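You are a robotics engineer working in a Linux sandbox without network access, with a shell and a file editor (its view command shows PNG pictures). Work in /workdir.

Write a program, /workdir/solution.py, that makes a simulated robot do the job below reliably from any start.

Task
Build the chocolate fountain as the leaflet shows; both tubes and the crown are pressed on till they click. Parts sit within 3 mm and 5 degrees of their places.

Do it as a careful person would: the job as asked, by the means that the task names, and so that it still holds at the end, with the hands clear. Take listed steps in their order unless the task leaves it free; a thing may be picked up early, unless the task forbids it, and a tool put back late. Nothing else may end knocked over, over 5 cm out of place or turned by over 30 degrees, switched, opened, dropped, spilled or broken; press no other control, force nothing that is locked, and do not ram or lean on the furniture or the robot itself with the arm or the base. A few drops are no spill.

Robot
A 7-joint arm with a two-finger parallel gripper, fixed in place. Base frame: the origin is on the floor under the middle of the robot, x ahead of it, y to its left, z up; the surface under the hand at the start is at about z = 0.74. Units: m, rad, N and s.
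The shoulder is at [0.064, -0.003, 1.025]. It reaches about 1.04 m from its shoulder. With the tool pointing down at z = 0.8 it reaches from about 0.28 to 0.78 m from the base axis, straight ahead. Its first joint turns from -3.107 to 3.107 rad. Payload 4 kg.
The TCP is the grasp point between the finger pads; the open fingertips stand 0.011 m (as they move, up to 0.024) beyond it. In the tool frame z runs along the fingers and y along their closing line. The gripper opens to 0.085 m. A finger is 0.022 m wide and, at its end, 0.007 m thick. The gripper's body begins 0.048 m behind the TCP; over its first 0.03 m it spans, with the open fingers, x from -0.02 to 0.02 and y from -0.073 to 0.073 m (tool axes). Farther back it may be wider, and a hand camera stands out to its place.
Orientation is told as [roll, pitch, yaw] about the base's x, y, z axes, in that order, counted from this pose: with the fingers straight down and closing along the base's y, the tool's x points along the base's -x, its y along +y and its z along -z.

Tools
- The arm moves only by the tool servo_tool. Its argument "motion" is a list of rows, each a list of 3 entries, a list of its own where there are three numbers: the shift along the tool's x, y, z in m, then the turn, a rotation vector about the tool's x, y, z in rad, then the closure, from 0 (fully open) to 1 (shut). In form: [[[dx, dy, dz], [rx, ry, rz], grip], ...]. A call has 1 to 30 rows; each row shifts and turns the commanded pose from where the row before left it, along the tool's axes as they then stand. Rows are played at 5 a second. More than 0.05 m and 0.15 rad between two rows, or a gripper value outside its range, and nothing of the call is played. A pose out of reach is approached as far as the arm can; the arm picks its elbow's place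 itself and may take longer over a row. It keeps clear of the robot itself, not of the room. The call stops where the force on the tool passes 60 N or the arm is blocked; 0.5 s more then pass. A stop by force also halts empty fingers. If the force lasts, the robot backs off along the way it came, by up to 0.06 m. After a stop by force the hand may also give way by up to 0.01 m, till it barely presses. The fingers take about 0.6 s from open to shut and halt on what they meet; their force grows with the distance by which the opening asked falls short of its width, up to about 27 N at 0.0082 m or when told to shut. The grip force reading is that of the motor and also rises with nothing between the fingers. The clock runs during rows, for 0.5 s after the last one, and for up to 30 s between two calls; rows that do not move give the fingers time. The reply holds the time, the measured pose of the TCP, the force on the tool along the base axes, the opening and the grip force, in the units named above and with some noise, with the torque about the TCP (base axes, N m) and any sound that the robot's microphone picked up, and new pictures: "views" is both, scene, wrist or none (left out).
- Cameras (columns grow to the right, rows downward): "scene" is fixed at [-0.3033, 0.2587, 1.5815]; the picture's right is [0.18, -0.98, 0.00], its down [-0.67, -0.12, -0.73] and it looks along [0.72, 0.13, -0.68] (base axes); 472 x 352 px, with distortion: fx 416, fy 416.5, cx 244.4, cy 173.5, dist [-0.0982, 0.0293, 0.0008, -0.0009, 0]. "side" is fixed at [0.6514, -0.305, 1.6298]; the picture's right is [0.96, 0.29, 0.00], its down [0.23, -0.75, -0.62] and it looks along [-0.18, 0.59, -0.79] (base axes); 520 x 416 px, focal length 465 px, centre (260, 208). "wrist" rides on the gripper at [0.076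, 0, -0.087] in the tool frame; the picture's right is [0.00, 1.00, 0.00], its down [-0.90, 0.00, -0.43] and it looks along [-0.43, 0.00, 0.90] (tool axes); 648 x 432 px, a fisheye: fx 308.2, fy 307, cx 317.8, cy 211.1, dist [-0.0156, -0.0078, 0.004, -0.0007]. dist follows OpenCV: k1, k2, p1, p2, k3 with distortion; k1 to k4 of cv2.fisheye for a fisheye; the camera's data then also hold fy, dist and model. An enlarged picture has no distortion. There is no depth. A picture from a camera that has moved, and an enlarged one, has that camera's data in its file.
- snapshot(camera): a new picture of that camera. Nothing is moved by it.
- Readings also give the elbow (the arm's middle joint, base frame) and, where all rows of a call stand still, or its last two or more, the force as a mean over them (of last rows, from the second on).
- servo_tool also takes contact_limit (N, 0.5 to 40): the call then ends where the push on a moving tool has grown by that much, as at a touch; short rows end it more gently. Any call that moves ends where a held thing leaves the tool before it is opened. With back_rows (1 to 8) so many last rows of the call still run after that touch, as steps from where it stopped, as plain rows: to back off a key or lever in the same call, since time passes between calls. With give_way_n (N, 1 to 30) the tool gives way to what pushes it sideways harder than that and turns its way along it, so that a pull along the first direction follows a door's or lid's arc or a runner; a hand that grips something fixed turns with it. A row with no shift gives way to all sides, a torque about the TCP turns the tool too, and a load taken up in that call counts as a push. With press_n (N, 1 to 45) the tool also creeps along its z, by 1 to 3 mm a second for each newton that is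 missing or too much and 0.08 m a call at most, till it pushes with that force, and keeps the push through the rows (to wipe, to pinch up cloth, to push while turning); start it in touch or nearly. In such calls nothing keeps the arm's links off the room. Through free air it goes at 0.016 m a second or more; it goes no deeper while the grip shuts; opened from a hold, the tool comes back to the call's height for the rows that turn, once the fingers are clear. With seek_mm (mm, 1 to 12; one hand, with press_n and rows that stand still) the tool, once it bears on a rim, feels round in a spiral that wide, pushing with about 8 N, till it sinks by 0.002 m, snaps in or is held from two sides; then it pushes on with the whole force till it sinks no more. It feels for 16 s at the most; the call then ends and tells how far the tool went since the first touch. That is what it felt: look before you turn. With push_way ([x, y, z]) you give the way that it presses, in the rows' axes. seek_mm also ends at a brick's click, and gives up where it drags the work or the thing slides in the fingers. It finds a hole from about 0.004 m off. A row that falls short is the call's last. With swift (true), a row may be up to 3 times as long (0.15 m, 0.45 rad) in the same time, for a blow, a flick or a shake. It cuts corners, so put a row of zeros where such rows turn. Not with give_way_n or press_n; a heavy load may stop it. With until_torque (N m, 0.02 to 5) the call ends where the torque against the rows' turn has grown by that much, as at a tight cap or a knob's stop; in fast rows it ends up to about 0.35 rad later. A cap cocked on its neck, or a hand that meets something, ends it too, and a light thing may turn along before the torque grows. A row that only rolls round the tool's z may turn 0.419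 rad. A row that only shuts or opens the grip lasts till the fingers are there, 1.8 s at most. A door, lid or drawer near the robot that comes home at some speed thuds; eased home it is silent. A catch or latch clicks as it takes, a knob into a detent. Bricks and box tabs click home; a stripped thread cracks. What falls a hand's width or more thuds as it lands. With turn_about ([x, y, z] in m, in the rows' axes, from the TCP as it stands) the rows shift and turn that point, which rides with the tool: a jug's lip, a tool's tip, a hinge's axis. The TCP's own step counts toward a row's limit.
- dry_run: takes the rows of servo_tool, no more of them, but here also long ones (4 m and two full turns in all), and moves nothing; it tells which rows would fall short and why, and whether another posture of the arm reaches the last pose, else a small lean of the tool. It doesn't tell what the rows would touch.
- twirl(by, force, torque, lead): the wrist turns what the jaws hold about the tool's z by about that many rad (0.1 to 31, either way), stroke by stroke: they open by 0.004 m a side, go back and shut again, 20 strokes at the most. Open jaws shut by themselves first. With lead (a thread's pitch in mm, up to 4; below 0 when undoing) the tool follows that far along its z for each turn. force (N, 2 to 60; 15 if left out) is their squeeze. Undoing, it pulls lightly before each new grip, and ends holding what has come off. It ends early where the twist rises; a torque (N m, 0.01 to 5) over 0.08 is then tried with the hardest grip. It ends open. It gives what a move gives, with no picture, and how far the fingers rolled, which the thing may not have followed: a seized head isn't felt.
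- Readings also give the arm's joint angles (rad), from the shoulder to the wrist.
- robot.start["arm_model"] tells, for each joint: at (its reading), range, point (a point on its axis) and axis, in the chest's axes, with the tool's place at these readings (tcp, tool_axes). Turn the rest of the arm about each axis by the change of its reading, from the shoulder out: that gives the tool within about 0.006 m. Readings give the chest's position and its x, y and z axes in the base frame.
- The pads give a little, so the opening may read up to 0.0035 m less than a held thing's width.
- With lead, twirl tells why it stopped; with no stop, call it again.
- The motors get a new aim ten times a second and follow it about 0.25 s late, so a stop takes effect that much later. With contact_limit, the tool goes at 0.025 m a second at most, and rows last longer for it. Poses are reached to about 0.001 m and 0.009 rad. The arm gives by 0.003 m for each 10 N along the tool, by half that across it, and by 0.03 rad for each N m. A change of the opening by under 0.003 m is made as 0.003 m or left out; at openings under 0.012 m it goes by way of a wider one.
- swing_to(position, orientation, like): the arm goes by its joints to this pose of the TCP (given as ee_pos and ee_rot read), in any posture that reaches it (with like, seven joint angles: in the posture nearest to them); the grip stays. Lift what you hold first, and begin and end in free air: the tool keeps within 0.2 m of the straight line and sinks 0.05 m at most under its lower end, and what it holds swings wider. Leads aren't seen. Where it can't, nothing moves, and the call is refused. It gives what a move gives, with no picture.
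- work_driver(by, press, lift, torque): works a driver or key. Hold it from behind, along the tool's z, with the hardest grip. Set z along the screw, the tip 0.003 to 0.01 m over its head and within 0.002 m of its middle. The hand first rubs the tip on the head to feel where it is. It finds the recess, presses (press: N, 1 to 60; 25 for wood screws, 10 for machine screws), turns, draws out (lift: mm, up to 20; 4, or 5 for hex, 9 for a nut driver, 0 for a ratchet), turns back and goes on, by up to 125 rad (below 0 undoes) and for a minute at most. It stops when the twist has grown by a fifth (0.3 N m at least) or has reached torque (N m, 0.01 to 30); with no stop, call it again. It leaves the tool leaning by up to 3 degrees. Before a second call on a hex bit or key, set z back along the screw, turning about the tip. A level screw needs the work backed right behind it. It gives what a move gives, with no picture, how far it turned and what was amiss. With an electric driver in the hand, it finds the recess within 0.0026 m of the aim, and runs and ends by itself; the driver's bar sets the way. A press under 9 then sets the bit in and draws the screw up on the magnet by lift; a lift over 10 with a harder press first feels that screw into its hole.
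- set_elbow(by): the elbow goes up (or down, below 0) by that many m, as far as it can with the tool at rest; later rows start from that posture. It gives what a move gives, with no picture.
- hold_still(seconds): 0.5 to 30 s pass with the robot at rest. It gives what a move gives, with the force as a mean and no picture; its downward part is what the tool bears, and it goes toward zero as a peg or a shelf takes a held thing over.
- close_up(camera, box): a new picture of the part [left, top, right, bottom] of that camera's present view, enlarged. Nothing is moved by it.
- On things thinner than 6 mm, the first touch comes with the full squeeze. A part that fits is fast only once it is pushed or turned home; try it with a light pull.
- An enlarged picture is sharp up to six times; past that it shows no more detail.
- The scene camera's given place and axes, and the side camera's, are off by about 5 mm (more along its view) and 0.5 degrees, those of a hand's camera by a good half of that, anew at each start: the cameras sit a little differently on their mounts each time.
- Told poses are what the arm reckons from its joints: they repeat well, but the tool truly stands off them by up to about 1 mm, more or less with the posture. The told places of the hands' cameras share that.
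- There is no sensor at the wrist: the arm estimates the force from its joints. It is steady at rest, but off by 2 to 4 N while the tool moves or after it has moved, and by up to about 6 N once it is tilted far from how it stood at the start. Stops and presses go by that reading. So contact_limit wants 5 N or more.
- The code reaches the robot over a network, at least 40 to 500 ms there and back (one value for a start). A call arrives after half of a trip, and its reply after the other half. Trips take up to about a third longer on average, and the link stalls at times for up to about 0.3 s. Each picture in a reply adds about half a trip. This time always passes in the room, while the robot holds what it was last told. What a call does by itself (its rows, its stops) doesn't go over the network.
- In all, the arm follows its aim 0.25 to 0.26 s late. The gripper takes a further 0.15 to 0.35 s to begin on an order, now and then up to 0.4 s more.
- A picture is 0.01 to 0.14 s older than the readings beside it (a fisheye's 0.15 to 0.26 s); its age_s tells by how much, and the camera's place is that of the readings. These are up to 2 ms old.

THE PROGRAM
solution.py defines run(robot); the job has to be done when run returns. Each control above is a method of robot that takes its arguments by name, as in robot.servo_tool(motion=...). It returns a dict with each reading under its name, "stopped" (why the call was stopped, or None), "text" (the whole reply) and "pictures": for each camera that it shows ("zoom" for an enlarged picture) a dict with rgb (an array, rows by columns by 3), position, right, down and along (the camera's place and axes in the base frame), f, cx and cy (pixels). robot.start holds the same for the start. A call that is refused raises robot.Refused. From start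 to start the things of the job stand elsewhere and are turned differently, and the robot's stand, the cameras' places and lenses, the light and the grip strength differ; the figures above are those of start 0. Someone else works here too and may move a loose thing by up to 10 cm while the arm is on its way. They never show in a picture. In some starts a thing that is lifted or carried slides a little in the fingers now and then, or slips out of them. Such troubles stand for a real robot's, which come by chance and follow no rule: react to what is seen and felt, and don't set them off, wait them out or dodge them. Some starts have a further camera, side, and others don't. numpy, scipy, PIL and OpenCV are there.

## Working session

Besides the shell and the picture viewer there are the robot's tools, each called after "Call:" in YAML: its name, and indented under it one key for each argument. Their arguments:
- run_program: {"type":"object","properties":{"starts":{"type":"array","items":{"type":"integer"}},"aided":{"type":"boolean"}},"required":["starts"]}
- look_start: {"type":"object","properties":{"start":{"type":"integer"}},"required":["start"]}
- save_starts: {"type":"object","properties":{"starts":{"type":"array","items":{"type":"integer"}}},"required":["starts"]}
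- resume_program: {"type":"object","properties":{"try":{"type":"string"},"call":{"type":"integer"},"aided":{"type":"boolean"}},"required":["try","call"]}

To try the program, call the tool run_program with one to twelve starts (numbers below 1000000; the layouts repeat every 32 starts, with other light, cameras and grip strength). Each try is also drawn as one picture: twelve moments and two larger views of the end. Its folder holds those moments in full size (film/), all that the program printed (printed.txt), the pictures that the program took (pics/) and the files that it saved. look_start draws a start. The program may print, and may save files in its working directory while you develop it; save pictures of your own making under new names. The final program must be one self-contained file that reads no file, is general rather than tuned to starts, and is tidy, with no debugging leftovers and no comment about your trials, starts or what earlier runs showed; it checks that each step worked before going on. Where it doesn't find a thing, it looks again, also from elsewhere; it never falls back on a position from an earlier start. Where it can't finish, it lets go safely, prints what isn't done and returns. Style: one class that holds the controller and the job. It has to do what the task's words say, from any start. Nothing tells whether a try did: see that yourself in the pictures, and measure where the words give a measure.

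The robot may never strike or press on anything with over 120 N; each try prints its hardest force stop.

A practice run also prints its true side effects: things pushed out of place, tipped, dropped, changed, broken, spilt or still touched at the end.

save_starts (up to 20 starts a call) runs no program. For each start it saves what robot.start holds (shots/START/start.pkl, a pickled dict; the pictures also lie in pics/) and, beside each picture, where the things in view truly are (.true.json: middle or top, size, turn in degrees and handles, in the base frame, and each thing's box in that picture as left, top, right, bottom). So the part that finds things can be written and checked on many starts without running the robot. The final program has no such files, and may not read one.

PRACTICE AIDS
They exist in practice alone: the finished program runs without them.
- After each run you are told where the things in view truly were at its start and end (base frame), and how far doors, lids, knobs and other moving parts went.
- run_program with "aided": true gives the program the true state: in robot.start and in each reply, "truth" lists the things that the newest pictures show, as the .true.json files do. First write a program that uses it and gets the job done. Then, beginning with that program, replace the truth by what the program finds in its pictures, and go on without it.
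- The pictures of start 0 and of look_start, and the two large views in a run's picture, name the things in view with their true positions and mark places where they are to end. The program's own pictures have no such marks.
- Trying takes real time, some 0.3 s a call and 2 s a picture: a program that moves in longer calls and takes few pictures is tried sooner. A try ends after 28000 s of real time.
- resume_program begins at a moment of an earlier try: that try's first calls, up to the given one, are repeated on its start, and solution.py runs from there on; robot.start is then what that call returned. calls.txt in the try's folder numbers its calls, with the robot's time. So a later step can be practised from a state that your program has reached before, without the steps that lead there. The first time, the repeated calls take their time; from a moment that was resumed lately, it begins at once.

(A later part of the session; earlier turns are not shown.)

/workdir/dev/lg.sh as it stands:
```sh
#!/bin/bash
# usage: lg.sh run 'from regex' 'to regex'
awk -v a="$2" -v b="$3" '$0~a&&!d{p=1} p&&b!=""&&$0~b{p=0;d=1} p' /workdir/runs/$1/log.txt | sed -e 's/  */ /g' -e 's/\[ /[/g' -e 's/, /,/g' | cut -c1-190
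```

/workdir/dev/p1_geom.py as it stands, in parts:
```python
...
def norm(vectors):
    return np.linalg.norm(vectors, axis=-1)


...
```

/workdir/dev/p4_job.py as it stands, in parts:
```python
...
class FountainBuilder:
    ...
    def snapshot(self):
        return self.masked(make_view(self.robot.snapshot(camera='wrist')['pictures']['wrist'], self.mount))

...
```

View /workdir/start0/pics/000_scene.png

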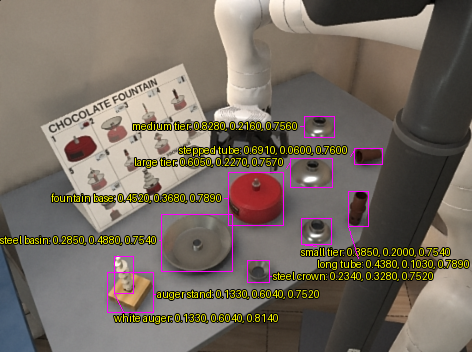

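```bash
cd /workdir && grep -n "fit\[\|EXC\|plan lean\|^>* [a-z]" runs/016_start1/log.txt | sed -e 's/  */ /g' | cut -c1-170 | awk 'NR<=45'
```

```text
9: fit[search] wide basin score 0.64 n 397 at [364.2 501.9 754. ] moved [-3. -2.7 -0. ] tilt 0.0 az 0 yaw 0.0 ERR [-1.8 3.9 -0. ] tilt 0 yaw -42.0 (#12)
10: fit[search] zoom base score 0.54 n 309 at [500.5 334.4 787.9] moved [ 5.9 -6. -1.1] tilt 0.0 az 0 yaw 0.0 ERR [-1.5 2.4 -1.1] tilt 0 yaw -45.0 (#12)
11: fit[search] zoom auger stand score 0.35 n 64 at [-142.5 903.2 751.8] moved [-4.1 -7.2 -0.2] tilt 0.0 az 0 yaw 44.9 ERR [-335.5 448.2 -0.2] tilt 0 yaw -33.0 (#12)
12: fit[search] zoom basin score 0.83 n 397 at [364.7 500.5 753.8] moved [-2.5 -4.1 -0.2] tilt 0.0 az 0 yaw 0.0 ERR [-1.3 2.5 -0.2] tilt 0 yaw -42.0 (#12)
13: fit[search] zoom stepped tube score 0.56 n 290 at [607.5 146.6 759.6] moved [ 2. 7.1 -0.7] tilt 96.6 az 86 yaw -94.3 ERR [-2.5 3.6 -0.4] tilt 97 yaw 86.0 (#12)
14: fit[search] zoom long tube score 0.28 n 213 at [543. 202.2 760.4] moved [17.6 13.2 0.2] tilt 85.6 az -143 yaw -143.5 ERR [37. 37.2 0.4] tilt 86 yaw -135.0 (#12)
15: fit[search] zoom small tier score 0.59 n 176 at [626.6 409. 754.1] moved [13. -6. 0.1] tilt 0.0 az 0 yaw 0.0 ERR [-2.4 2. 0.1] tilt 0 yaw 130.0 (#12)
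16: fit[search] zoom large tier score 0.58 n 205 at [702.3 268.4 756.6] moved [-2.5 -2.6 -0.4] tilt 0.0 az 0 yaw 0.0 ERR [-2.7 2.4 -0.4] tilt 0 yaw 127.0 (#12)
20: fit[search] zoom long tube score 0.56 n 205 at [506.8 166.8 760.5] moved [-0.4 -2.2 0.3] tilt 85.6 az 45 yaw 44.5 ERR [0.8 1.8 0.5] tilt 86 yaw -135.0 (#18)
21: fit[search] wide medium tier score 0.44 n 208 at [726.9 12.9 755.3] moved [-2.3 -1.1 -0.2] tilt 0.0 az 0 yaw 0.0 ERR [ 1.9 2.9 -0.7] tilt 0 yaw -86.0 (#18)
22: fit[search] zoom medium tier score 0.64 n 208 at [725.8 11.3 756.1] moved [-3.4 -2.7 0.6] tilt 0.0 az 0 yaw 0.0 ERR [0.8 1.3 0.1] tilt 0 yaw -86.0 (#18)
26: fit[search] wide crown score 0.52 n 164 at [277.8 358.8 752.2] moved [-3.2 0.4 0.2] tilt 0.0 az 0 yaw 0.0 ERR [-3.2 4.8 0.2] tilt 0 yaw 180.0 (#23)
27: fit[search] zoom crown score 0.78 n 164 at [278.6 357.1 751.7] moved [-2.4 -1.3 -0.3] tilt 0.0 az 0 yaw 0.0 ERR [-2.4 3.1 -0.3] tilt 0 yaw 180.0 (#23)
34: fit[calibrate] zoom base score 0.63 n 293 at [500.3 332.6 788.6] moved [-0.2 -1.8 -0.4] tilt 0.0 az 0 yaw 0.0 ERR [-1.7 0.6 -0.4] tilt 0 yaw -45.0 (#38)
35: fit[calibrate] zoom base score 0.52 n 268 at [500.6 332. 788.4] moved [ 0.1 -2.4 -0.6] tilt 0.0 az 0 yaw 0.0 ERR [-1.4 0. -0.6] tilt 0 yaw -45.0 (#38)
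36: fit[calibrate] zoom base score 0.60 n 267 at [502.4 334.3 788.6] moved [ 1.8 -0.1 -0.4] tilt 0.0 az 0 yaw 0.0 ERR [ 0.4 2.3 -0.4] tilt 0 yaw -45.0 (#38)
37: fit[calibrate] zoom base score 0.62 n 268 at [503.3 332. 788.6] moved [ 2.7 -2.4 -0.4] tilt 0.0 az 0 yaw 0.0 ERR [ 1.3 0. -0.4] tilt 0 yaw -45.0 (#38)
38: fit[calibrate] zoom base score 0.69 n 291 at [503.8 332.9 788.3] moved [ 3.2 -1.5 -0.7] tilt 0.0 az 0 yaw 0.0 ERR [ 1.8 0.9 -0.7] tilt 0 yaw -45.0 (#38)
45: fit[locate] wide auger stand score 0.25 n 25 at [-131.9 900.1 750.7] moved [10.6 -3.2 -1.3] tilt 0.0 az 0 yaw 32.4 ERR [-324.9 445.1 -1.3] tilt 0 yaw -33.0 (#41)
46: fit[locate] wide basin score 0.62 n 382 at [366. 500.1 754. ] moved [ 1.3 -0.5 0. ] tilt 0.0 az 0 yaw 0.0 ERR [-0. 2.1 0. ] tilt 0 yaw -42.0 (#41)
47: fit[locate] wide long tube score 0.40 n 245 at [504.9 166.9 760. ] moved [-1.9 0.1 -0.3] tilt 85.6 az 44 yaw 44.0 ERR [-1.1 1.9 -0. ] tilt 86 yaw -135.0 (#41)
48: fit[locate] wide large tier score 0.48 n 197 at [703.7 267.5 757. ] moved [ 1.4 -0.9 -0. ] tilt 0.0 az 0 yaw 0.0 ERR [-1.3 1.5 -0. ] tilt 0 yaw 127.0 (#41)
49: fit[locate] wide stepped tube score 0.42 n 290 at [608.3 145.4 760.4] moved [ 0.8 -1.2 0.1] tilt 96.6 az 86 yaw -94.5 ERR [-1.7 2.4 0.4] tilt 97 yaw 86.0 (#41)
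50: fit[locate] wide medium tier score 0.46 n 191 at [723.2 11.7 755.1] moved [-2.6 0.3 -0.4] tilt 0.0 az 0 yaw 0.0 ERR [-1.8 1.7 -0.9] tilt 0 yaw -86.0 (#41)
51: fit[locate] wide small tier score 0.43 n 176 at [628.5 408.2 754. ] moved [ 1.9 -0.8 -0. ] tilt 0.0 az 0 yaw 0.0 ERR [-0.5 1.2 -0. ] tilt 0 yaw 130.0 (#41)
52: fit[locate] wide crown score 0.00 n 0 at [278.6 357.1 752. ] moved [0. 0. 0.] tilt 0.0 az 0 yaw 0.0 ERR [-2.4 3.1 0. ] tilt 0 yaw 180.0 (#41)
54: plan lean -0 gap 43 cpu 0.0
59: fit[measure] zoom basin score 0.78 n 361 at [366.1 499. 754.3] moved [ 0.1 -1.1 0.3] tilt 0.0 az 0 yaw 0.0 ERR [0.1 1. 0.3] tilt 0 yaw -42.0 (#45)
62: fit[measure] zoom basin score 0.70 n 320 at [366.4 498.6 754.3] moved [ 0.2 -0.3 0.3] tilt 0.0 az 0 yaw 0.0 ERR [0.4 0.6 0.3] tilt 0 yaw -42.0 (#47)
67: fit[measure] zoom basin score 0.68 n 267 at [366.5 498.6 754.4] moved [ 0.1 -0. 0.4] tilt 0.0 az 0 yaw 0.0 ERR [0.5 0.6 0.4] tilt 0 yaw -42.0 (#51)
72: fit[check_grip] zoom basin score 0.62 n 263 at [365.4 499.8 815.1] moved [-1.1 0.3 -0. ] tilt 0.7 az 41 yaw 0.0 ERR [0.4 0.8 1.1] tilt 0 yaw -43.0 (#54)
81: fit[check_grip] zoom basin score 0.60 n 267 at [502.5 212.3 891.9] moved [ 0. -0.5 0.1] tilt 0.3 az 140 yaw -19.9 ERR [-0.5 0.3 0.9] tilt 1 yaw -62.0 (#59)
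85: fit[check_grip] zoom basin score 0.61 n 263 at [502.2 332.7 892. ] moved [-0.1 0.3 -0. ] tilt 0.1 az -173 yaw -20.0 ERR [0.2 0.7 1. ] tilt 1 yaw -63.0 (#62)
91: fit[check_grip] zoom basin score 0.61 n 261 at [502.6 332.9 840.9] moved [0.1 0.2 0.1] tilt 0.5 az -147 yaw -20.0 ERR [-0.4 -0.1 -0.1] tilt 1 yaw -63.0 (#65)
103: fit[is_seated] zoom basin score 0.74 n 343 at [502.6 332.8 816.2] moved [0.4 0.2 0.2] tilt 0.2 az 33 yaw -20.0 ERR [-0.4 -0.2 0.2] tilt 0 yaw -63.0 (#76)
113: fit[find_pin] zoom pin score 0.71 n 112 at [502.1 332.9 781.8] moved [-0.6 -0.3 0.8] tilt 0.0 az 0 yaw 45.0
114: fit[find_pin] zoom pin score 0.84 n 112 at [502. 332.9 781.6] moved [-0.6 -0.3 0.6] tilt 0.0 az 0 yaw 45.1
121: fit[locate] wide auger stand score 0.24 n 64 at [-150.4 902.5 752. ] moved [-7.9 -0.8 -0. ] tilt 0.0 az 0 yaw 44.7 ERR [-343.4 447.5 -0. ] tilt 0 yaw -33.0 (#86)
122: fit[locate] zoom auger stand score 0.30 n 64 at [-148.2 901.1 751.8] moved [-5.7 -2.1 -0.2] tilt 0.0 az 0 yaw 44.9 ERR [-341.2 446.1 -0.2] tilt 0 yaw -33.0 (#86)
123: fit[locate] wide long tube score 0.00 n 0 at [506.8 166.8 760.2] moved [0. 0. 0.] tilt 85.6 az 45 yaw 44.5 ERR [0.8 1.8 0.2] tilt 86 yaw -135.0 (#90)
124: fit[locate] wide large tier score 0.00 n 0 at [702.3 268.4 757. ] moved [0. 0. 0.] tilt 0.0 az 0 yaw 0.0 ERR [-2.7 2.4 0. ] tilt 0 yaw 127.0 (#90)
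125: fit[locate] wide stepped tube score 0.00 n 0 at [607.5 146.6 760.3] moved [0. 0. 0.] tilt 96.6 az 86 yaw -94.3 ERR [-2.5 3.6 0.3] tilt 97 yaw 86.0 (#90)
126: fit[locate] wide medium tier score 0.00 n 0 at [725.8 11.3 755.5] moved [0. 0. 0.] tilt 0.0 az 0 yaw 0.0 ERR [ 0.8 1.3 -0.5] tilt 0 yaw -86.0 (#90)
127: fit[locate] wide small tier score 0.00 n 0 at [628.5 408.2 754. ] moved [0. 0. 0.] tilt 0.0 az 0 yaw 0.0 ERR [-0.5 1.2 0. ] tilt 0 yaw 130.0 (#90)
128: fit[locate] wide crown score 0.00 n 0 at [278.6 357.1 752. ] moved [0. 0. 0.] tilt 0.0 az 0 yaw 0.0 ERR [-2.4 3.1 0. ] tilt 0 yaw 180.0 (#90)
```

```bash
cd /workdir && dev/lg.sh 016_start1 '#41[0-9] ' '#45[0-9] ' | head -70
```

```text
 #414 850.2 swing [1.29 -0.04 -0. 1.96 0. 0.84 -0. ] dq0.03 -> p[170.3,379.2,1050.2] f[-1.6,0.2,-0.1] gap 0.0 gf 19 
>>>search 
>>>find base auger
 fit[locate] wide auger stand score 0.20 n 24 at [-142.1 900.5 751.2] moved [8.4 -2.1 -0.8] tilt 0.0 az 0 yaw 44.8 ERR [-335.1 445.5 -0.8] tilt 0 yaw -33.0 (#416)
 fit[locate] wide auger score 0.42 n 128 at [192.6 458.1 806.7] moved [-0.3 2.5 0.2] tilt 0.0 az 0 yaw -7.1 ERR [-0.4 3.1 -7.3] tilt 0 yaw -33.0 (#416)
 fit[locate] wide long tube score 0.30 n 204 at [504. 167.1 760. ] moved [-2.7 0.3 -0.2] tilt 85.6 az 44 yaw 43.8 ERR [-2. 2.1 -0. ] tilt 86 yaw -135.0 (#416)
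 fit[locate] wide large tier score 0.34 n 189 at [703.4 268.8 757. ] moved [1.1 0.4 0. ] tilt 0.0 az 0 yaw 0.0 ERR [-1.6 2.8 0. ] tilt 0 yaw 127.0 (#416)
 fit[locate] wide stepped tube score 0.34 n 287 at [606.5 145.7 760.4] moved [-1. -0.9 0.1] tilt 96.6 az 86 yaw -93.9 ERR [-3.5 2.7 0.4] tilt 97 yaw 86.0 (#416)
 fit[locate] wide medium tier score 0.45 n 103 at [723.7 11.2 755.6] moved [-2.1 -0.1 0.1] tilt 0.0 az 0 yaw 0.0 ERR [-1.3 1.2 -0.4] tilt 0 yaw -86.0 (#416)
 fit[locate] wide small tier score 0.27 n 168 at [627.7 408.1 753.9] moved [-0.9 -0. -0.1] tilt 0.0 az 0 yaw 0.0 ERR [-1.3 1.1 -0.1] tilt 0 yaw 130.0 (#416)
 fit[locate] wide crown score 0.65 n 178 at [279.9 356.6 752.3] moved [0.2 0.2 0.3] tilt 0.0 az 0 yaw 0.0 ERR [-1.1 2.6 0.3] tilt 0 yaw 180.0 (#416)
>>plan_take auger
 plan lean 5 gap 25 cpu 0.1
>>take auger
 #417 854.1 swing [1.29 0.38 0. 1.63 0. 1.05 -0.02] dq0.03 -> p[190.4,449.7,975.1] f[-0.6,-0.1,0.3] gap 0.0 gf 20 
 #419 857.5 servo 4x d[0. 0. 0.] r0.0 -> p[190.4,449.6,975.1] f[-0.7,-0.1,0.3] gap 24.8 gf 0 
>>>measure auger
 fit[measure] zoom auger score 0.47 n 141 at [192.4 456. 813.2] moved [-0.2 -2.1 6.7] tilt 0.0 az 0 yaw -18.1 ERR [-0.6 1. -0.8] tilt 0 yaw -33.0 (#420)
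 #421 860.6 servo cont=8 9x d[-1.4 -0.6 43.4] r11.0 -> p[190.2,451.7,932.3] f[-0.2,0.7,0.9] gap 24.8 gf 0 
>>>measure auger
 fit[measure] zoom auger score 0.49 n 145 at [192.4 456.1 813.9] moved [-0. 0.1 7.4] tilt 0.0 az 0 yaw -23.9 ERR [-0.6 1.1 -0.1] tilt 0 yaw -33.0 (#422)
 #423 863.4 servo cont=8 8x d[0.1 -0.3 39.3] r5.8 -> p[192.0,454.9,892.4] f[-0.2,-0.1,1.3] gap 24.8 gf 0 
>>>measure auger
 fit[measure] zoom auger score 0.33 n 151 at [192.6 456. 810.7] moved [0.2 -0.1 4.2] tilt 0.0 az 0 yaw -86.7 ERR [-0.4 1. -3.3] tilt 0 yaw -33.0 (#424)
 #425 865.8 servo 4x d[0. 0. 0.] r0.0 -> p[192.1,455.2,893.4] f[-0.2,-0.2,2.4] gap 8.8 gf 25 
 #426 868.0 servo 7x d[5.2 0. -59.8] r0.0 -> p[192.1,454.8,952.4] f[-0.7,-0.4,-0.8] gap 8.8 gf 25 
>>>check_grip 
 grip change [-0.1 -1.2 -0.9] [0.1 -0.3 0. ]
 fit[check_grip] zoom auger score 0.36 n 124 at [191.7 456.4 870.6] moved [-5.3 -6.2 0.3] tilt 0.4 az 17 yaw -86.7 ERR [-0.3 0.4 -3.4] tilt 0 yaw -33.0 (#427)
>>seat auger
>>>find base
>>>look_past_load 
 #428 871.5 swing [0.67 0.42 0. 1.19 0.05 1.33 -0.54] dq0.00 -> p[498.5,329.9,1092.0] f[-0.2,1.1,-0.6] gap 8.8 gf 25 
 #429 872.8 swing [0.67 0.54 0. 1.19 0.05 1.33 -0.54] dq0.00 -> p[501.8,332.1,1026.7] f[-0.5,0.0,-0.4] gap 8.8 gf 25 
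 fountain score 0.76 n 379 at [502.8 333. 740.3] moved [0.2 -0.1 0.3] ERR [0.8 1. ]
>>>check_grip 
 grip change [-0.4 0. 0.8] [-0. 0.5 0. ]
 fit[check_grip] zoom auger score 0.40 n 121 at [502.3 332.9 944. ] moved [7.2 1. -1.4] tilt 0.6 az -172 yaw -134.9 ERR [0.3 -0.1 -4. ] tilt 1 yaw -81.0 (#432)
 #433 876.1 servo 1x d[1.9 0.2 -0.7] r0.5 -> p[503.0,332.5,1027.0] f[-0.9,-0.1,0.0] gap 8.8 gf 24 
>>>pass_gate auger
 #434 878.3 servo cont=7 7x d[-2.9 -0.1 34.9] r0.0 -> p[503.4,332.3,991.5] f[-0.4,-0.3,1.0] gap 8.8 gf 25 
>>>>check_grip 
 grip change [-0.5 0.4 -0.1] [-0.1 -0.5 -0. ]
 fit[check_grip] zoom auger score 0.36 n 125 at [503.3 333. 908.9] moved [8.3 0.8 -0.5] tilt 0.3 az 2 yaw -134.9 ERR [-0.7 -0. -3.1] tilt 0 yaw -81.0 (#435)
 #436 880.4 servo cont=7 4x d[-0.9 -0. 10.4] r0.0 -> p[503.3,332.6,981.7] f[-1.2,-0.4,1.7] gap 8.8 gf 25 
 #437 882.0 servo cont=7 8x d[-1.9 -0. 22.6] r0.0 -> p[503.8,332.8,981.0] f[0.1,0.3,1.2] gap 8.8 gf 25 STOP row 4: 
 #439 885.0 servo cont=10 8x d[-1.9 0. 21.9] r0.0 -> p[504.6,332.9,980.8] f[0.3,1.0,1.1] gap 8.8 gf 25 STOP row 4: 
 EXC in seat RuntimeError('the auger caught on the fountain')
>draw_back 
 #441 888.2 servo 6x d[4. -0. -45.9] r0.0 -> p[504.0,332.8,1026.7] f[0.1,0.7,-1.2] gap 8.8 gf 25 
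>add auger
>>seat auger
>>>find base
>>>look_past_load 
 #442 889.2 swing [0.67 0.55 0. 1.18 0.05 1.34 -0.54] dq0.01 -> p[502.8,332.4,1027.6] f[-0.3,0.3,-1.8] gap 8.8 gf 24 
 fountain score 0.75 n 388 at [502.8 333. 740.4] moved [-0. -0.1 0.4] ERR [0.8 1. ]
>>>check_grip 
 grip change [-1.4 -0.2 -0.1] [-0. -0.4 0. ]
 fit[check_grip] zoom auger score 0.38 n 121 at [502. 333.2 944.8] moved [-9.1 -1.1 -0.6] tilt 0.7 az 6 yaw -134.9 ERR [-0. 0.2 -3.2] tilt 1 yaw -80.0 (#445)
 #446 892.5 servo 1x d[0.3 0.3 -0. ] r0.4 -> p[502.8,332.4,1027.5] f[0.7,0.7,-1.6] gap 8.8 gf 25 
>>>pass_gate auger
 #447 894.7 servo cont=7 7x d[-3.4 -0. 34.8] r0.0 -> p[502.9,332.2,991.8] f[-0.3,-0.1,0.7] gap 8.8 gf 25 
>>>>check_grip 
 grip change [-0.2 0.4 0.5] [-0. -0.1 0. ]
 fit[check_grip] zoom auger score 0.36 n 126 at [502.6 332.5 908.7] moved [0. -0.4 -0.5] tilt 0.4 az 23 yaw -134.9 ERR [-0.4 0.5 -3.3] tilt 0 yaw -80.0 (#448)
 #449 896.4 servo 1x d[0.5 -0.4 -0.5] r0.0 -> p[503.0,333.2,992.1] f[-0.6,-0.2,-0.2] gap 8.8 gf 25 
```

```bash
cd /workdir && grep -n "HEARD\|TEXT" runs/016_start0/log.txt | cut -c1-420 | tail -12; dev/lg.sh 016_start0 'add crown' 'zzz' | grep -v "^ fit\|grip change" | tail -32
```

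```text
255:  #173 261.6 servo  3x d[-1.3 -0.   1.5] r0.0 -> p[444.2, 373.4, 892.9] f[-2.5, -1.2, 18.9] gap 32.5 gf 27  HEARD snap
256:     TEXT moment: [-0.13, -0.15, -0.13] | heard: snap
389:  #253 400.9 servo  3x d[2.  0.  0.3] r0.0 -> p[455.6, 355.8, 914.1] f[-0.3, -1.1, 19.8] gap 39.5 gf 27  HEARD snap
390:     TEXT moment: [-0.32, 0.35, 0.01] | heard: snap
571:  #369 570.8 servo  2x d[-0.  0.  2.] r0.0 -> p[451.7, 368.9, 987.2] f[0.6, -0.6, 7.8] gap 51.1 gf 26  HEARD snap, pop
572:     TEXT moment: [-0.25, 0.18, 0.04] | heard: snap, pop
 #351 549.5 servo 7x d[0. -0. -60.] r0.0 -> p[232.8,328.1,834.8] f[2.6,0.2,-0.3] gap 51.1 gf 27 
>>>check_grip 
>>seat crown
>>>find base
>>>look_past_load 
 #353 552.1 swing [0.9 0.39 -0.02 1.59 0.01 1.03 -0.03] dq0.02 -> p[356.9,386.3,979.2] f[1.1,2.4,-1.5] gap 51.1 gf 27 
 #354 554.2 swing [0.76 0.32 0. 1.12 -0. 1.45 0. ] dq0.05 -> p[438.3,356.2,1163.7] f[1.3,1.7,-0.4] gap 51.1 gf 27 
 #355 555.9 swing [0.76 0.56 0. 1.12 -0. 1.45 0. ] dq0.00 -> p[451.2,369.4,1035.9] f[1.0,0.6,1.2] gap 51.1 gf 28 
 fountain score 0.47 n 459 at [450.3 369.6 740. ] moved [0.1 -0.5 -0. ] ERR [-1.7 1.6]
>>>check_grip 
 #359 559.1 servo 1x d[-0.2 0.2 -0.5] r0.1 -> p[451.1,369.4,1036.3] f[1.1,0.5,1.2] gap 51.1 gf 27 
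>>>pass_gate crown
 #360 561.2 servo cont=7 7x d[-0.2 0.1 35. ] r0.0 -> p[451.6,368.8,1001.4] f[1.9,0.4,-0.8] gap 51.1 gf 27 
>>>>check_grip 
 #362 562.5 servo 1x d[-0.3 -0.3 -0.1] r0.0 -> p[450.5,368.9,1001.8] f[2.3,0.5,-0.9] gap 51.1 gf 27 
 #363 563.4 servo 1x d[0.2 0.2 0.2] r0.0 -> p[450.6,368.9,1001.9] f[2.2,0.5,-0.8] gap 51.1 gf 27 
 #364 564.9 servo cont=7 4x d[-0.1 0. 11.4] r0.0 -> p[451.7,369.0,989.8] f[0.3,0.2,-2.1] gap 51.1 gf 26 
 #365 566.3 servo cont=7 6x d[-0.1 0. 15.3] r0.0 -> p[451.7,369.0,988.7] f[1.6,-0.2,-0.1] gap 51.1 gf 27 STOP row 4: 
>>>press_home 
 #367 568.6 servo 2x d[-0. 0. 2.] r0.0 -> p[451.3,368.9,988.6] f[2.4,0.2,2.4] gap 51.1 gf 27 
 #368 569.7 servo 2x d[-0. 0. 2.] r0.0 -> p[451.4,369.0,988.5] f[1.5,-0.3,5.8] gap 51.1 gf 26 
 #369 570.8 servo 2x d[-0. 0. 2.] r0.0 -> p[451.7,368.9,987.2] f[0.6,-0.6,7.8] gap 51.1 gf 26 HEARD snap,pop
 TEXT moment: [-0.25,0.18,0.04] | heard: snap,pop
 #370 571.9 servo 2x d[-0. 0. 2.] r0.0 -> p[451.6,368.6,986.7] f[1.9,0.6,9.5] gap 51.1 gf 27 
>>>let_go 
 #371 573.1 servo 3x d[0.1 -0. -6. ] r0.0 -> p[451.6,368.8,986.6] f[2.0,0.9,0.1] gap 51.1 gf 27 
 #372 575.0 servo 4x d[0. 0. 0.] r0.0 -> p[451.3,369.2,986.2] f[1.4,1.7,0.7] gap 67.9 gf 0 
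 #373 577.5 servo 9x d[-0. 0. -90.] r0.0 -> p[450.8,369.0,1076.1] f[1.4,-1.4,-0.9] gap 67.9 gf 0 
>>is_seated crown
>withdraw 
 #375 579.0 servo 2x d[0.2 -0.1 -23.9] r0.0 -> p[450.1,368.4,1100.2] f[2.8,0.2,-1.9] gap 67.9 gf 0 
END t 579 calls 375 cpu 31
```

```bash
cd /workdir && dev/lg.sh 016_start2 'add stepped' 'EXC' | grep -v "locate\]" | head -30; cat dev/pl1.py; cat dev/dv.py | head -60
```

```text
>add stepped tube
>>locate stepped tube
>>>find base stepped tube
 #241 315.8 swing [0.67 0.46 -0.04 1.44 -0.34 1.21 0.94] dq0.01 -> p[378.2,394.1,1007.0] f[0.8,0.1,0.4] gap 56.0 gf 0 
 #242 319.3 swing [0.87 0.15 0. 1.66 -0. 1.16 0. ] dq0.02 -> p[333.1,322.9,1062.0] f[-0.3,0.2,-0.2] gap 56.0 gf 0 
>>>search 
>>>find base stepped tube
>>plan_take stepped tube
 plan lean 90 gap 56 cpu 0.1
>>take stepped tube
 #246 322.8 swing [0.91 0.57 0. 1.72 0.06 0.96 0.44] dq0.02 -> p[339.9,331.1,865.5] f[1.2,-0.5,0.3] gap 56.0 gf 0 
 #248 325.2 servo 4x d[0. 0. 0.] r0.0 -> p[339.8,331.0,865.4] f[0.9,-0.2,0.5] gap 56.0 gf 0 
>>>measure stepped tube
 fit[measure] zoom stepped tube score 0.65 n 281 at [340.5 333.7 760.5] moved [0.2 0.4 0.3] tilt 96.6 az 79 yaw -100.8 ERR [0.5 -1.3 0.5] tilt 97 yaw 79.0 (#249)
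 #250 328.1 servo cont=8 11x d[0.4 0.2 50.1] r0.1 -> p[338.6,325.0,815.5] f[1.5,0.2,0.1] gap 56.0 gf 0 
>>>measure stepped tube
 fit[measure] zoom stepped tube score 0.64 n 278 at [340.3 333.7 760.6] moved [-0.2 -0. 0.3] tilt 96.6 az 79 yaw -100.8 ERR [0.3 -1.3 0.6] tilt 97 yaw 79.0 (#251)
 #252 330.4 servo cont=8 8x d[-0.1 -0.2 40. ] r0.0 -> p[338.1,320.4,775.3] f[1.5,-0.2,0.0] gap 56.0 gf 0 
 #253 331.1 servo 1x d[0.4 -0.2 -0.6] r0.0 -> p[338.1,321.6,776.7] f[2.1,-0.1,-0.5] gap 56.0 gf 0 
 #254 331.9 servo 1x d[-0.3 -0.1 0.5] r0.0 -> p[338.0,320.8,775.6] f[2.6,0.3,-0.3] gap 56.0 gf 0 
>>>measure stepped tube
 fit[measure] zoom stepped tube score 0.67 n 267 at [340.3 333.8 760.7] moved [-0. 0.1 0.5] tilt 96.6 az 79 yaw -100.8 ERR [0.3 -1.2 0.7] tilt 97 yaw 79.0 (#255)
 #256 333.8 servo 4x d[0. 0. 0.] r0.0 -> p[337.7,320.8,775.5] f[2.4,0.9,-1.2] gap 40.0 gf 30 
 #257 335.7 servo 7x d[-6.9 0. -59.6] r0.0 -> p[337.5,320.4,835.7] f[1.8,1.1,0.4] gap 40.0 gf 30 
>>>check_grip 
 grip change [0.5 0.7 -0. ] [-0. -0.1 -0.1]
 fit[check_grip] zoom stepped tube score 0.64 n 239 at [340.8 333.8 820.8] moved [0.8 0.4 -0.1] tilt 96.7 az 79 yaw -100.8 ERR [0.8 -1.2 -0.2] tilt 97 yaw 94.0 (#258)
>>seat stepped tube
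>>>find base
>>>look_past_load 
import sys; sys.path.insert(0,'/workdir/dev')
from dv import *
from sol import *
np.set_printoptions(suppress=True,linewidth=200)
N={'base':'fountain base','basin':'steel basin','auger':'white auger','crown':'steel crown','leaflet':'fountain leaflet'}
def truth(k):
    T={t['name']:t for f in glob.glob(f'/workdir/shots/{k}/pics/*.true.json') for t in json.load(open(f))['things']}
    try: T.update(json.load(open('/workdir/runs/010_start%d/log.json'%(96+k)))['truth'])
    except Exception: pass
    T.setdefault('auger stand',T['white auger']);return T
def world(k,flip=0):
    b=FountainBuilder(SimpleNamespace(start=pickle.load(open(f'/workdir/shots/{k}/start.pkl','rb'))));T=truth(k)
    b.pin_yaw=T['fountain base']['yaw']*DEG
    for n,p in b.things.items():
        t=T.get(N.get(n,n))
        if t is None or p is AUGER: continue
        if p is LEAFLET: b.places[n]=shift([*t['centre'][:2],TABLE])@turn(Z,(t['yaw']+90)*DEG)
        else: b.note(p,resting(p,t['centre'],p.rests[0]*DEG if t['tilt']>45 else 0,(t['yaw']+180*flip*(t['tilt']>45))*DEG))
    return b
def lean(grip): 
    h=inv(grip);return np.degrees(np.arctan2(h[2,0],-h[2,2]))
if __name__=='__main__':
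  for k in range(int(sys.argv[1]),int(sys.argv[2])):
   for flip in (0,1):
    b=world(k,flip);o=[]
    for part in STEPS:
        if flip==0 or 'tube' in part.name:
            t0=time.time();goal=seat_pose(part,b.places['base']);g=b.plan_take(part,b.places[part.name],goal)
            if g is None:o.append('%s NONE(%.1fs)'%(part.name[:4],time.time()-t0))
            else:
                g,gap=g;P=b.places[part.name];o.append('%s %3.0f%s%s'%(part.name[:2],lean(g),'n' if gap<part.band[2]*MM+.01 else '',' roll%.0f'%np.degrees(np.arcsin((P@inv(g))[2,1])) if abs((P@inv(g))[2,1])>.05 else '')+('(%.0fs)'%(time.time()-t0) if time.time()-t0>4 else ''))
        b.built.append(part);b.note(BASE,b.places['base']);b.auger_is_loose|=part is AUGER
    print(k if not flip else ' //',' | '.join(o),end='\n' if flip else '')
import sys,json,glob,os,time,pickle
import numpy as np, cv2
def load(p):
    p=p[:-4] if p.endswith('.png') else p
    c=json.load(open(p+'.json')); c['rgb']=cv2.imread(p+'.png')[:,:,::-1].copy(); return c
def draw(view,pts,project,col=(0,255,0),im=None,r=10):
    im=view.rgb[:,:,::-1].astype(np.uint8).copy() if im is None else im
    for u in project(view,pts):
        if np.abs(u).max()<5000: cv2.circle(im,tuple(int(a*8) for a in u),r,col,-1,cv2.LINE_AA,3)
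    return im
def tile(ims,cols,scale=1,out='/workdir/dev/t.png'):
    h=max(i.shape[0] for i in ims);w=max(i.shape[1] for i in ims);o=[]
    for i in ims:
        c=np.zeros((h,w,3),np.uint8);c[:i.shape[0],:i.shape[1]]=i
        o.append(cv2.resize(c,None,fx=scale,fy=scale,interpolation=cv2.INTER_AREA))
    while len(o)%cols:o.append(o[0]*0)
    cv2.imwrite(out,np.vstack([np.hstack(o[i:i+cols]) for i in range(0,len(o),cols)]))
def label(im,t,s=1.0):
    cv2.putText(im,t,(4,int(28*s)),0,s,(0,255,255),2); return im
```

```bash
cd /workdir && tail -12 runs/016_start0/calls.txt | cut -c1-200; dev/lg.sh 016_start0 '#168 ' '#179 ' | grep -v "^ fit\|grip change"; dev/lg.sh 016_start0 '#246 ' '#257 ' | grep -v "^ fit\|grip change"; grep -n "HEARD" runs/016_start2/log.txt | cut -c1-200
```

```text
364 564.9 s servo_tool
365 566.3 s servo_tool
366 567.5 s hold_still
367 568.6 s servo_tool
368 569.7 s servo_tool
369 570.8 s servo_tool
370 571.9 s servo_tool
371 573.1 s servo_tool
372 575.0 s servo_tool
373 577.5 s servo_tool
374 577.7 s close_up
375 579.0 s servo_tool
 #168 255.1 servo 3x d[-1.3 -0. 1.5] r0.0 -> p[444.6,373.8,894.3] f[1.7,1.0,5.0] gap 32.5 gf 27 
 #169 256.3 servo 3x d[-1.3 -0. 1.5] r0.0 -> p[444.7,374.0,894.2] f[1.2,0.3,8.5] gap 32.5 gf 27 
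 #170 257.6 servo 3x d[-1.3 -0. 1.5] r0.0 -> p[444.6,374.2,893.9] f[0.3,-0.2,12.4] gap 32.5 gf 27 
 #171 259.0 servo 3x d[-1.3 -0. 1.5] r0.0 -> p[444.6,374.3,893.8] f[-0.7,-0.7,15.7] gap 32.5 gf 27 
 #172 260.3 servo 3x d[-1.3 -0. 1.5] r0.0 -> p[444.4,374.2,893.8] f[0.0,-0.7,17.2] gap 32.5 gf 27 
 #173 261.6 servo 3x d[-1.3 -0. 1.5] r0.0 -> p[444.2,373.4,892.9] f[-2.5,-1.2,18.9] gap 32.5 gf 27 HEARD snap
 TEXT moment: [-0.13,-0.15,-0.13] | heard: snap
 #174 262.9 servo 3x d[-1.3 -0. 1.5] r0.0 -> p[444.2,373.4,892.9] f[-3.2,-2.0,22.3] gap 32.5 gf 28 
>>>let_go 
 #175 264.6 servo 5x d[8. 0.1 -9.6] r0.0 -> p[444.3,373.2,893.0] f[0.8,1.1,1.3] gap 32.5 gf 27 
 #176 266.4 servo 4x d[0. 0. 0.] r0.0 -> p[444.3,373.3,893.1] f[0.7,1.8,0.8] gap 48.6 gf 0 
 #177 268.9 servo 9x d[0. -0. -90.] r0.0 -> p[397.5,408.3,962.6] f[1.1,-0.1,-1.1] gap 48.6 gf 0 
>>is_seated long tube
>add large tier
>>locate large tier
>>>find base large tier
 #246 391.9 servo cont=7 4x d[10.8 0. 1.8] r0.0 -> p[455.5,356.1,919.1] f[2.2,3.6,2.7] gap 39.9 gf 26 
 #247 393.5 servo cont=7 6x d[17.2 0. 2.9] r0.0 -> p[455.8,356.1,915.4] f[0.5,2.3,3.0] gap 39.9 gf 27 STOP row 5: 
>>>press_home 
 #249 395.9 servo 3x d[2. 0. 0.3] r0.0 -> p[455.6,356.1,915.2] f[0.2,2.0,6.9] gap 39.9 gf 27 
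 #250 397.0 servo 2x d[2. 0. 0.3] r0.0 -> p[455.7,356.1,915.1] f[0.1,1.4,10.7] gap 39.9 gf 26 
 #251 398.3 servo 3x d[2. 0. 0.3] r0.0 -> p[455.7,356.1,915.0] f[-0.1,0.7,13.9] gap 39.9 gf 27 
 #252 399.6 servo 3x d[2. 0. 0.3] r0.0 -> p[455.8,356.2,914.9] f[-0.4,0.0,17.5] gap 39.9 gf 26 
 #253 400.9 servo 3x d[2. 0. 0.3] r0.0 -> p[455.6,355.8,914.1] f[-0.3,-1.1,19.8] gap 39.5 gf 27 HEARD snap
 TEXT moment: [-0.32,0.35,0.01] | heard: snap
 #254 402.2 servo 3x d[2. 0. 0.3] r0.0 -> p[455.7,355.8,914.0] f[-0.5,-1.4,22.5] gap 39.5 gf 27 
>>>let_go 
 #255 403.7 servo 4x d[-10.6 -0. -1.7] r0.0 -> p[455.7,355.9,914.1] f[0.3,-0.1,5.2] gap 39.5 gf 27 
 #256 405.7 servo 4x d[0. 0. 0.] r0.0 -> p[456.0,356.4,913.1] f[2.1,1.6,2.8] gap 56.0 gf 0 
289:  #189 241.0 servo  2x d[-1.5  0.   1.3] r0.0 -> p[413.0, 507.1, 893.8] f[-0.2, -0.6, 21.4] gap 32.8 gf 30  HEARD snap
```

```bash
cd /workdir && cat > solution.py <<'EOF'
import numpy as np
from scipy.spatial.transform import Rotation
def run(robot):
    r=robot.start
    R=Rotation.from_euler('xyz',r['ee_rot']).as_matrix()@np.diag([-1,1,-1])
    def go(dz,n):
        for i in range(n):
            d=R.T@np.array([0,0,dz/2])
            r=robot.servo_tool(motion=[[d.tolist(),[0,0,0],1]]*2)
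            c=[(t['name'],t['centre'][2]) for t in r.get('truth') or []]
            print('%+.0f z%.1f f%.1f gap%.1f'%(dz*1e3,r['ee_pos'][2]*1e3,r['ft_force'][2],r['finger_gap']*1e3),r.get('heard') or '',r['stopped'] or '')
    def look():
        r=robot.snapshot(camera='scene')
        print([(t['name'],t['centre'][2]) for t in r.get('truth') or [] if t['name'] in('steel crown','fountain base')])
    look();go(0.002,7);look();go(-0.002,18);look();go(0.002,18);look()
EOF
```

```text
(no output)
```

Call:
resume_program:
  try: "016_start0"
  call: 371
  aided: true

```text
start 0: the program ran to its end; ended at 621 s after 47 calls; force stops 0; side effects: fountain crown is still touched; picture: runs/017_start0/film.png
truly, at the start (base frame, m): fountain base middle [0.452, 0.368, 0.789], turned -146.0 degrees; steel basin middle [0.285, 0.488, 0.754], turned -47.0 degrees; white auger middle [0.133, 0.604, 0.814], turned -13.0 degrees; large tier middle [0.605, 0.227, 0.757], turned -29.0 degrees; medium tier middle [0.828, 0.216, 0.756], turned -12.0 degrees; small tier middle [0.385, 0.2, 0.754], turned -90.0 degrees; long tube middle [0.438, 0.103, 0.789], turned -34.0 degrees; stepped tube middle [0.691, 0.06, 0.76], turned -63.0 degrees; steel crown middle [0.234, 0.328, 0.752], turned 97.0 degrees; auger stand middle [0.133, 0.604, 0.752], turned -13.0 degrees
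truly, at the end (base frame, m): fountain base middle [0.452, 0.368, 0.789], turned -146.0 degrees; steel basin middle [0.452, 0.369, 0.816], turned -77.0 degrees; white auger middle [0.451, 0.368, 0.888], turned -57.0 degrees; large tier middle [0.451, 0.369, 0.885], turned -7.0 degrees; medium tier middle [0.452, 0.369, 0.92], turned -2.0 degrees; small tier middle [0.452, 0.369, 0.954], turned -70.0 degrees; long tube middle [0.451, 0.369, 0.881], turned -174.0 degrees; stepped tube middle [0.451, 0.369, 0.953], turned -71.0 degrees; steel crown middle [0.451, 0.369, 0.99], turned 88.0 degrees; fountain leaflet middle [0.506, 0.703, 0.873], turned -36.0 degrees
[('fountain base', 0.789), ('steel crown', 0.964)]
+2 z987.5 f3.9 gap51.1  
+2 z989.2 f-3.2 gap51.1  
+2 z991.0 f-2.8 gap51.1  
+2 z993.5 f-3.5 gap51.1  
+2 z995.3 f-3.9 gap51.1  
+2 z997.4 f-3.8 gap51.1  
+2 z999.0 f-3.6 gap51.1  
[('fountain base', 0.789), ('steel crown', 0.977)]
-2 z997.2 f-2.8 gap51.1  
-2 z995.3 f-3.8 gap51.1  
-2 z992.8 f-3.6 gap51.1  
-2 z991.4 f-3.9 gap51.1  
-2 z988.6 f-4.1 gap51.1  
-2 z987.8 f-2.7 gap51.1  
-2 z987.8 f0.5 gap51.1  
-2 z987.7 f4.1 gap51.1  
-2 z987.6 f6.9 gap51.1  
-2 z987.6 f9.7 gap51.1  
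-2 z986.9 f11.1 gap51.1  
-2 z984.4 f10.3 gap50.0  
-2 z984.2 f12.4 gap50.0  
-2 z981.2 f10.7 gap50.0  
-2 z980.8 f14.2 gap50.0  
-2 z979.2 f14.0 gap50.0  
-2 z977.0 f14.8 gap50.0  
-2 z975.1 f14.9 gap49.7  
[('fountain base', 0.789), ('steel crown', 0.964)]
+2 z974.1 f11.8 gap49.7  
+2 z974.1 f8.8 gap49.7  
+2 z974.1 f5.9 gap49.7  
+2 z974.1 f2.9 gap49.7  
+2 z974.2 f-0.2 gap49.7  
+2 z976.5 f-0.8 gap49.7  
+2 z977.4 f-3.3 gap49.7  
+2 z979.3 f-3.1 gap49.7  
+2 z982.1 f-2.9 gap49.7  
+2 z983.8 f-3.4 gap49.7  
+2 z986.3 f-3.1 gap49.7  
+2 z987.6 f-3.2 gap49.7  
+2 z989.8 f-3.9 gap49.7  
+2 z992.0 f-4.1 gap49.7  
+2 z994.3 f-4.1 gap49.7  
+2 z995.9 f-5.1 gap49.7  
+2 z998.1 f-4.9 gap49.7  
+2 z999.7 f-4.9 gap49.7  
[('fountain base', 0.789), ('steel crown', 0.99)]
```

```bash
cd /workdir && cat > solution.py <<'EOF'
import numpy as np
from scipy.spatial.transform import Rotation
def run(robot):
    r=robot.start
    R=Rotation.from_euler('xyz',r['ee_rot']).as_matrix()@np.diag([-1,1,-1])
    c=[1]
    def go(dz,n,fmax=99):
        for i in range(n):
            d=R.T@np.array([0,0,dz/2])
            r=robot.servo_tool(motion=[[d.tolist(),[0,0,0],c[0]]]*2)
            print('%+.0f z%.1f f%s gap%.1f'%(dz*1e3,r['ee_pos'][2]*1e3,r['ft_force'],r['finger_gap']*1e3),r.get('heard') or '',r['stopped'] or '')
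            if r['ft_force'][2]>fmax: return i+1
        return n
    def gap(g):
        c[0]=1-g/85
        r=robot.servo_tool(motion=[[[0,0,0],[0,0,0],c[0]]]*4);print('gap',r['finger_gap'],r.get('heard'))
    def look():
        r=robot.snapshot(camera='scene')
        print([(t['name'],t['centre'][2]) for t in r.get('truth') or [] if t['name'] in('steel crown','fountain base','steel basin','long tube')])
    if r['t']<450:
        look();go(0.003,5);look();return
    gap(68);go(0.02,1);gap(43);look()
    n=go(-0.003,16,30);look()
    go(0.003*n,1);gap(68);go(-0.021,1);gap(0);go(0.003,4);look()
EOF
```

```text
(no output)
```

Call:
resume_program:
  try: "016_start0"
  call: 366
  aided: true

```text
start 0: the program ran to its end; ended at 600 s after 26 calls; force stops 0; side effects: fountain crown is still touched; picture: runs/018_start0/film.png
truly, at the start (base frame, m): fountain base middle [0.452, 0.368, 0.789], turned -146.0 degrees; steel basin middle [0.285, 0.488, 0.754], turned -47.0 degrees; white auger middle [0.133, 0.604, 0.814], turned -13.0 degrees; large tier middle [0.605, 0.227, 0.757], turned -29.0 degrees; medium tier middle [0.828, 0.216, 0.756], turned -12.0 degrees; small tier middle [0.385, 0.2, 0.754], turned -90.0 degrees; long tube middle [0.438, 0.103, 0.789], turned -34.0 degrees; stepped tube middle [0.691, 0.06, 0.76], turned -63.0 degrees; steel crown middle [0.234, 0.328, 0.752], turned 97.0 degrees; auger stand middle [0.133, 0.604, 0.752], turned -13.0 degrees
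truly, at the end (base frame, m): fountain base middle [0.452, 0.368, 0.789], turned -146.0 degrees; steel basin middle [0.452, 0.369, 0.816], turned -77.0 degrees; white auger middle [0.451, 0.368, 0.888], turned -57.0 degrees; large tier middle [0.451, 0.369, 0.87], turned -14.0 degrees; medium tier middle [0.452, 0.369, 0.906], turned -9.0 degrees; small tier middle [0.452, 0.369, 0.94], turned -77.0 degrees; long tube middle [0.452, 0.368, 0.866], turned 179.0 degrees; stepped tube middle [0.451, 0.369, 0.939], turned -78.0 degrees; steel crown middle [0.451, 0.369, 0.976], turned 82.0 degrees; fountain leaflet middle [0.506, 0.703, 0.873], turned -36.0 degrees
gap 0.0679 None
+20 z1008.3 f[1.9, 0.0, 0.5] gap67.9  
gap 0.043 None
[('fountain base', 0.789), ('steel basin', 0.816), ('long tube', 0.855), ('steel crown', 0.965)]
-3 z1004.9 f[1.2, -1.3, 0.0] gap43.0  
-3 z1002.1 f[0.4, -1.2, -0.4] gap43.0  
-3 z999.1 f[0.9, -0.3, -0.7] gap43.0  
-3 z998.8 f[0.2, -0.9, 3.3] gap43.0  
-3 z998.6 f[-0.4, -1.5, 6.2] gap43.0  
-3 z997.6 f[0.2, -1.5, 9.3] gap44.1 snap, pop 
-3 z996.7 f[-0.8, -0.3, 14.3] gap45.1 snap 
-3 z997.5 f[-0.6, 0.7, 18.9] gap42.3 pop 
-3 z997.4 f[-1.1, 0.4, 23.2] gap42.7  
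-3 z995.8 f[0.3, -1.4, 24.1] gap48.3  
-3 z995.6 f[-1.6, -1.0, 28.4] gap48.6  
-3 z996.0 f[-3.2, -1.3, 32.2] gap46.9  
[('fountain base', 0.789), ('steel basin', 0.816), ('long tube', 0.855), ('steel crown', 0.964)]
+36 z1008.4 f[2.1, 0.1, 0.0] gap51.4  stopped in row 2: the held thing left the tool; the commanded pose is now the measured one
gap 0.0683 None
-21 z987.3 f[0.7, 1.2, 0.8] gap68.3  
gap 0.0511 None
+3 z989.0 f[-0.2, 0.7, -1.9] gap51.1  
+3 z992.9 f[0.9, 0.1, -3.1] gap51.1  
+3 z995.9 f[1.3, 0.7, -3.7] gap51.1  
+3 z999.2 f[0.9, 0.2, -3.4] gap51.1  
[('fountain base', 0.789), ('steel basin', 0.816), ('long tube', 0.867), ('steel crown', 0.976)]
```

```bash
cd /workdir && cat > dev/exp.py <<'EOF'
import numpy as np
from scipy.spatial.transform import Rotation
class E:
    def __init__(s,robot):
        s.robot=robot; s.r=robot.start; s.c=1
        s.R=Rotation.from_euler('xyz',s.r['ee_rot']).as_matrix()@np.diag([-1,1,-1])
    def mv(s,d,step=20,show=False,**k):
        d=np.array(d,float); n=max(2,int(np.linalg.norm(d)/step)+1)
        r=s.r=s.robot.servo_tool(motion=[[(s.R.T@d/n/1e3).tolist(),[0,0,0],s.c]]*n,**k)
        if show or r.get('heard') or r['stopped']:
            print(d.tolist(),'p',np.round(np.array(r['ee_pos'])*1e3,1).tolist(),'f',r['ft_force'],'m',r['moment'],'g%.1f'%(r['finger_gap']*1e3),r.get('heard') or '',str(r['stopped'] or '')[:40])
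        return r
    def go(s,d,n,fmax=99):
        for i in range(n):
            if s.mv(d,show=True)['ft_force'][2]>fmax: return i+1
        return n
    def to(s,p,**k): return s.mv(np.array(p)-np.array(s.r['ee_pos'])*1e3,**k)
    def gap(s,g):
        s.c=1-g/85
        s.r=s.robot.servo_tool(motion=[[[0,0,0],[0,0,0],s.c]]*4);print('gap',s.r['finger_gap'],s.r.get('heard') or '')
    def look(s):
        r=s.robot.snapshot(camera='scene')
        print([(t['name'][-6:],t['centre'][2],t['yaw']) for t in r.get('truth') or [] if t['name'] in('steel crown','stepped tube','fountain base','steel basin','long tube')])
EOF
cat dev/exp.py - > solution.py <<'EOF'
def run(robot):
    e=E(robot); e.look()
    e.go([0,0,5],3); e.look()
    e.mv([0,0,45]); e.to([232.8,328.1,1040]); e.to([232.8,328.1,776]); e.gap(68); e.mv([0,0,260]); e.to([451.5,369,1030]); e.to([451.5,369,967.5]); e.gap(0); e.look()
    e.go([0,0,3],4); e.look()
    e.go([0,0,-3],14,25); e.look()
EOF
```

```text
(no output)
```

Call:
resume_program:
  try: "016_start0"
  call: 366
  aided: true

```text
start 0: the program ran to its end; ended at 609 s after 31 calls; force stops 0; side effects: fountain neck is still touched; fountain small is still touched; picture: runs/019_start0/film.png
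truly, at the start (base frame, m): fountain base middle [0.452, 0.368, 0.789], turned -146.0 degrees; steel basin middle [0.285, 0.488, 0.754], turned -47.0 degrees; white auger middle [0.133, 0.604, 0.814], turned -13.0 degrees; large tier middle [0.605, 0.227, 0.757], turned -29.0 degrees; medium tier middle [0.828, 0.216, 0.756], turned -12.0 degrees; small tier middle [0.385, 0.2, 0.754], turned -90.0 degrees; long tube middle [0.438, 0.103, 0.789], turned -34.0 degrees; stepped tube middle [0.691, 0.06, 0.76], turned -63.0 degrees; steel crown middle [0.234, 0.328, 0.752], turned 97.0 degrees; auger stand middle [0.133, 0.604, 0.752], turned -13.0 degrees
truly, at the end (base frame, m): fountain base middle [0.452, 0.368, 0.789], turned -146.0 degrees; steel basin middle [0.452, 0.368, 0.816], turned -77.0 degrees; white auger middle [0.451, 0.368, 0.888], turned -57.0 degrees; large tier middle [0.452, 0.369, 0.859], turned -14.0 degrees; medium tier middle [0.452, 0.369, 0.895], turned -9.0 degrees; small tier middle [0.452, 0.369, 0.928], turned -77.0 degrees; stepped tube middle [0.452, 0.369, 0.927], turned -78.0 degrees; steel crown middle [0.234, 0.328, 0.752], turned 82.0 degrees; fountain leaflet middle [0.506, 0.703, 0.873], turned -36.0 degrees
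[('n base', 0.789, -146.0), (' basin', 0.816, -77.0), ('d tube', 0.927, -78.0), (' crown', 0.966, 81.0)]
[0.0, 0.0, 5.0] p [451.5, 368.8, 992.7] f [1.9, 0.1, -1.2] m [-0.15, 0.2, -0.1] g51.1  
[0.0, 0.0, 5.0] p [451.5, 368.9, 998.7] f [1.5, 2.1, -1.1] m [-0.53, 0.16, -0.15] g51.1  
[0.0, 0.0, 5.0] p [451.3, 368.8, 1003.2] f [1.4, 2.2, -0.6] m [-0.53, 0.15, -0.08] g51.1  
[('n base', 0.789, -146.0), (' basin', 0.816, -77.0), ('d tube', 0.927, -78.0), (' crown', 0.98, 81.0)]
gap 0.0679 
gap 0.0325 
[('n base', 0.789, -146.0), (' basin', 0.816, -77.0), ('d tube', 0.927, -78.0), (' crown', 0.752, 82.0)]
[0.0, 0.0, 3.0] p [451.5, 368.9, 968.3] f [2.6, 2.0, -3.1] m [-0.43, 0.37, 0.08] g32.5  
[0.0, 0.0, 3.0] p [451.4, 368.9, 972.5] f [3.7, 1.8, -3.7] m [-0.42, 0.44, -0.04] g32.5  
[0.0, 0.0, 3.0] p [451.7, 369.1, 976.0] f [2.6, 1.7, -4.1] m [-0.43, 0.31, -0.07] g32.5  
[0.0, 0.0, 3.0] p [451.9, 369.0, 979.1] f [2.4, 1.3, -5.2] m [-0.32, 0.28, -0.04] g32.5  
[('n base', 0.789, -146.0), (' basin', 0.828, -77.0), ('d tube', 0.939, -78.0), (' crown', 0.752, 82.0)]
[0.0, 0.0, -3.0] p [451.7, 369.0, 976.1] f [3.6, 1.1, -4.6] m [-0.29, 0.42, 0.07] g32.5  
[0.0, 0.0, -3.0] p [451.7, 369.1, 972.9] f [3.9, 0.8, -4.7] m [-0.33, 0.48, 0.11] g32.5  
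[0.0, 0.0, -3.0] p [451.9, 369.0, 970.3] f [3.9, 1.2, -4.5] m [-0.36, 0.48, 0.12] g32.5  
[0.0, 0.0, -3.0] p [452.3, 368.8, 967.2] f [4.2, 0.7, -3.9] m [-0.4, 0.55, 0.14] g32.5  
[0.0, 0.0, -3.0] p [452.3, 368.6, 967.1] f [3.9, 0.0, 1.0] m [-0.41, 0.57, 0.14] g32.5  
[0.0, 0.0, -3.0] p [452.3, 368.6, 967.1] f [3.3, -0.5, 6.4] m [-0.46, 0.63, 0.15] g32.5  
[0.0, 0.0, -3.0] p [452.4, 368.6, 967.0] f [2.3, -1.3, 11.0] m [-0.52, 0.65, 0.16] g32.5  
[0.0, 0.0, -3.0] p [452.4, 368.6, 967.0] f [1.5, -2.3, 15.4] m [-0.5, 0.67, 0.16] g32.5  
[0.0, 0.0, -3.0] p [452.4, 368.6, 967.0] f [0.5, -3.3, 19.7] m [-0.5, 0.65, 0.17] g32.5  
[0.0, 0.0, -3.0] p [452.4, 368.6, 967.0] f [-0.4, -3.9, 24.0] m [-0.53, 0.64, 0.16] g32.5  
[0.0, 0.0, -3.0] p [452.5, 369.3, 964.9] f [1.3, -4.1, 25.6] m [-0.51, 0.75, 0.16] g32.5  
[('n base', 0.789, -146.0), (' basin', 0.816, -77.0), ('d tube', 0.927, -78.0), (' crown', 0.752, 82.0)]
```

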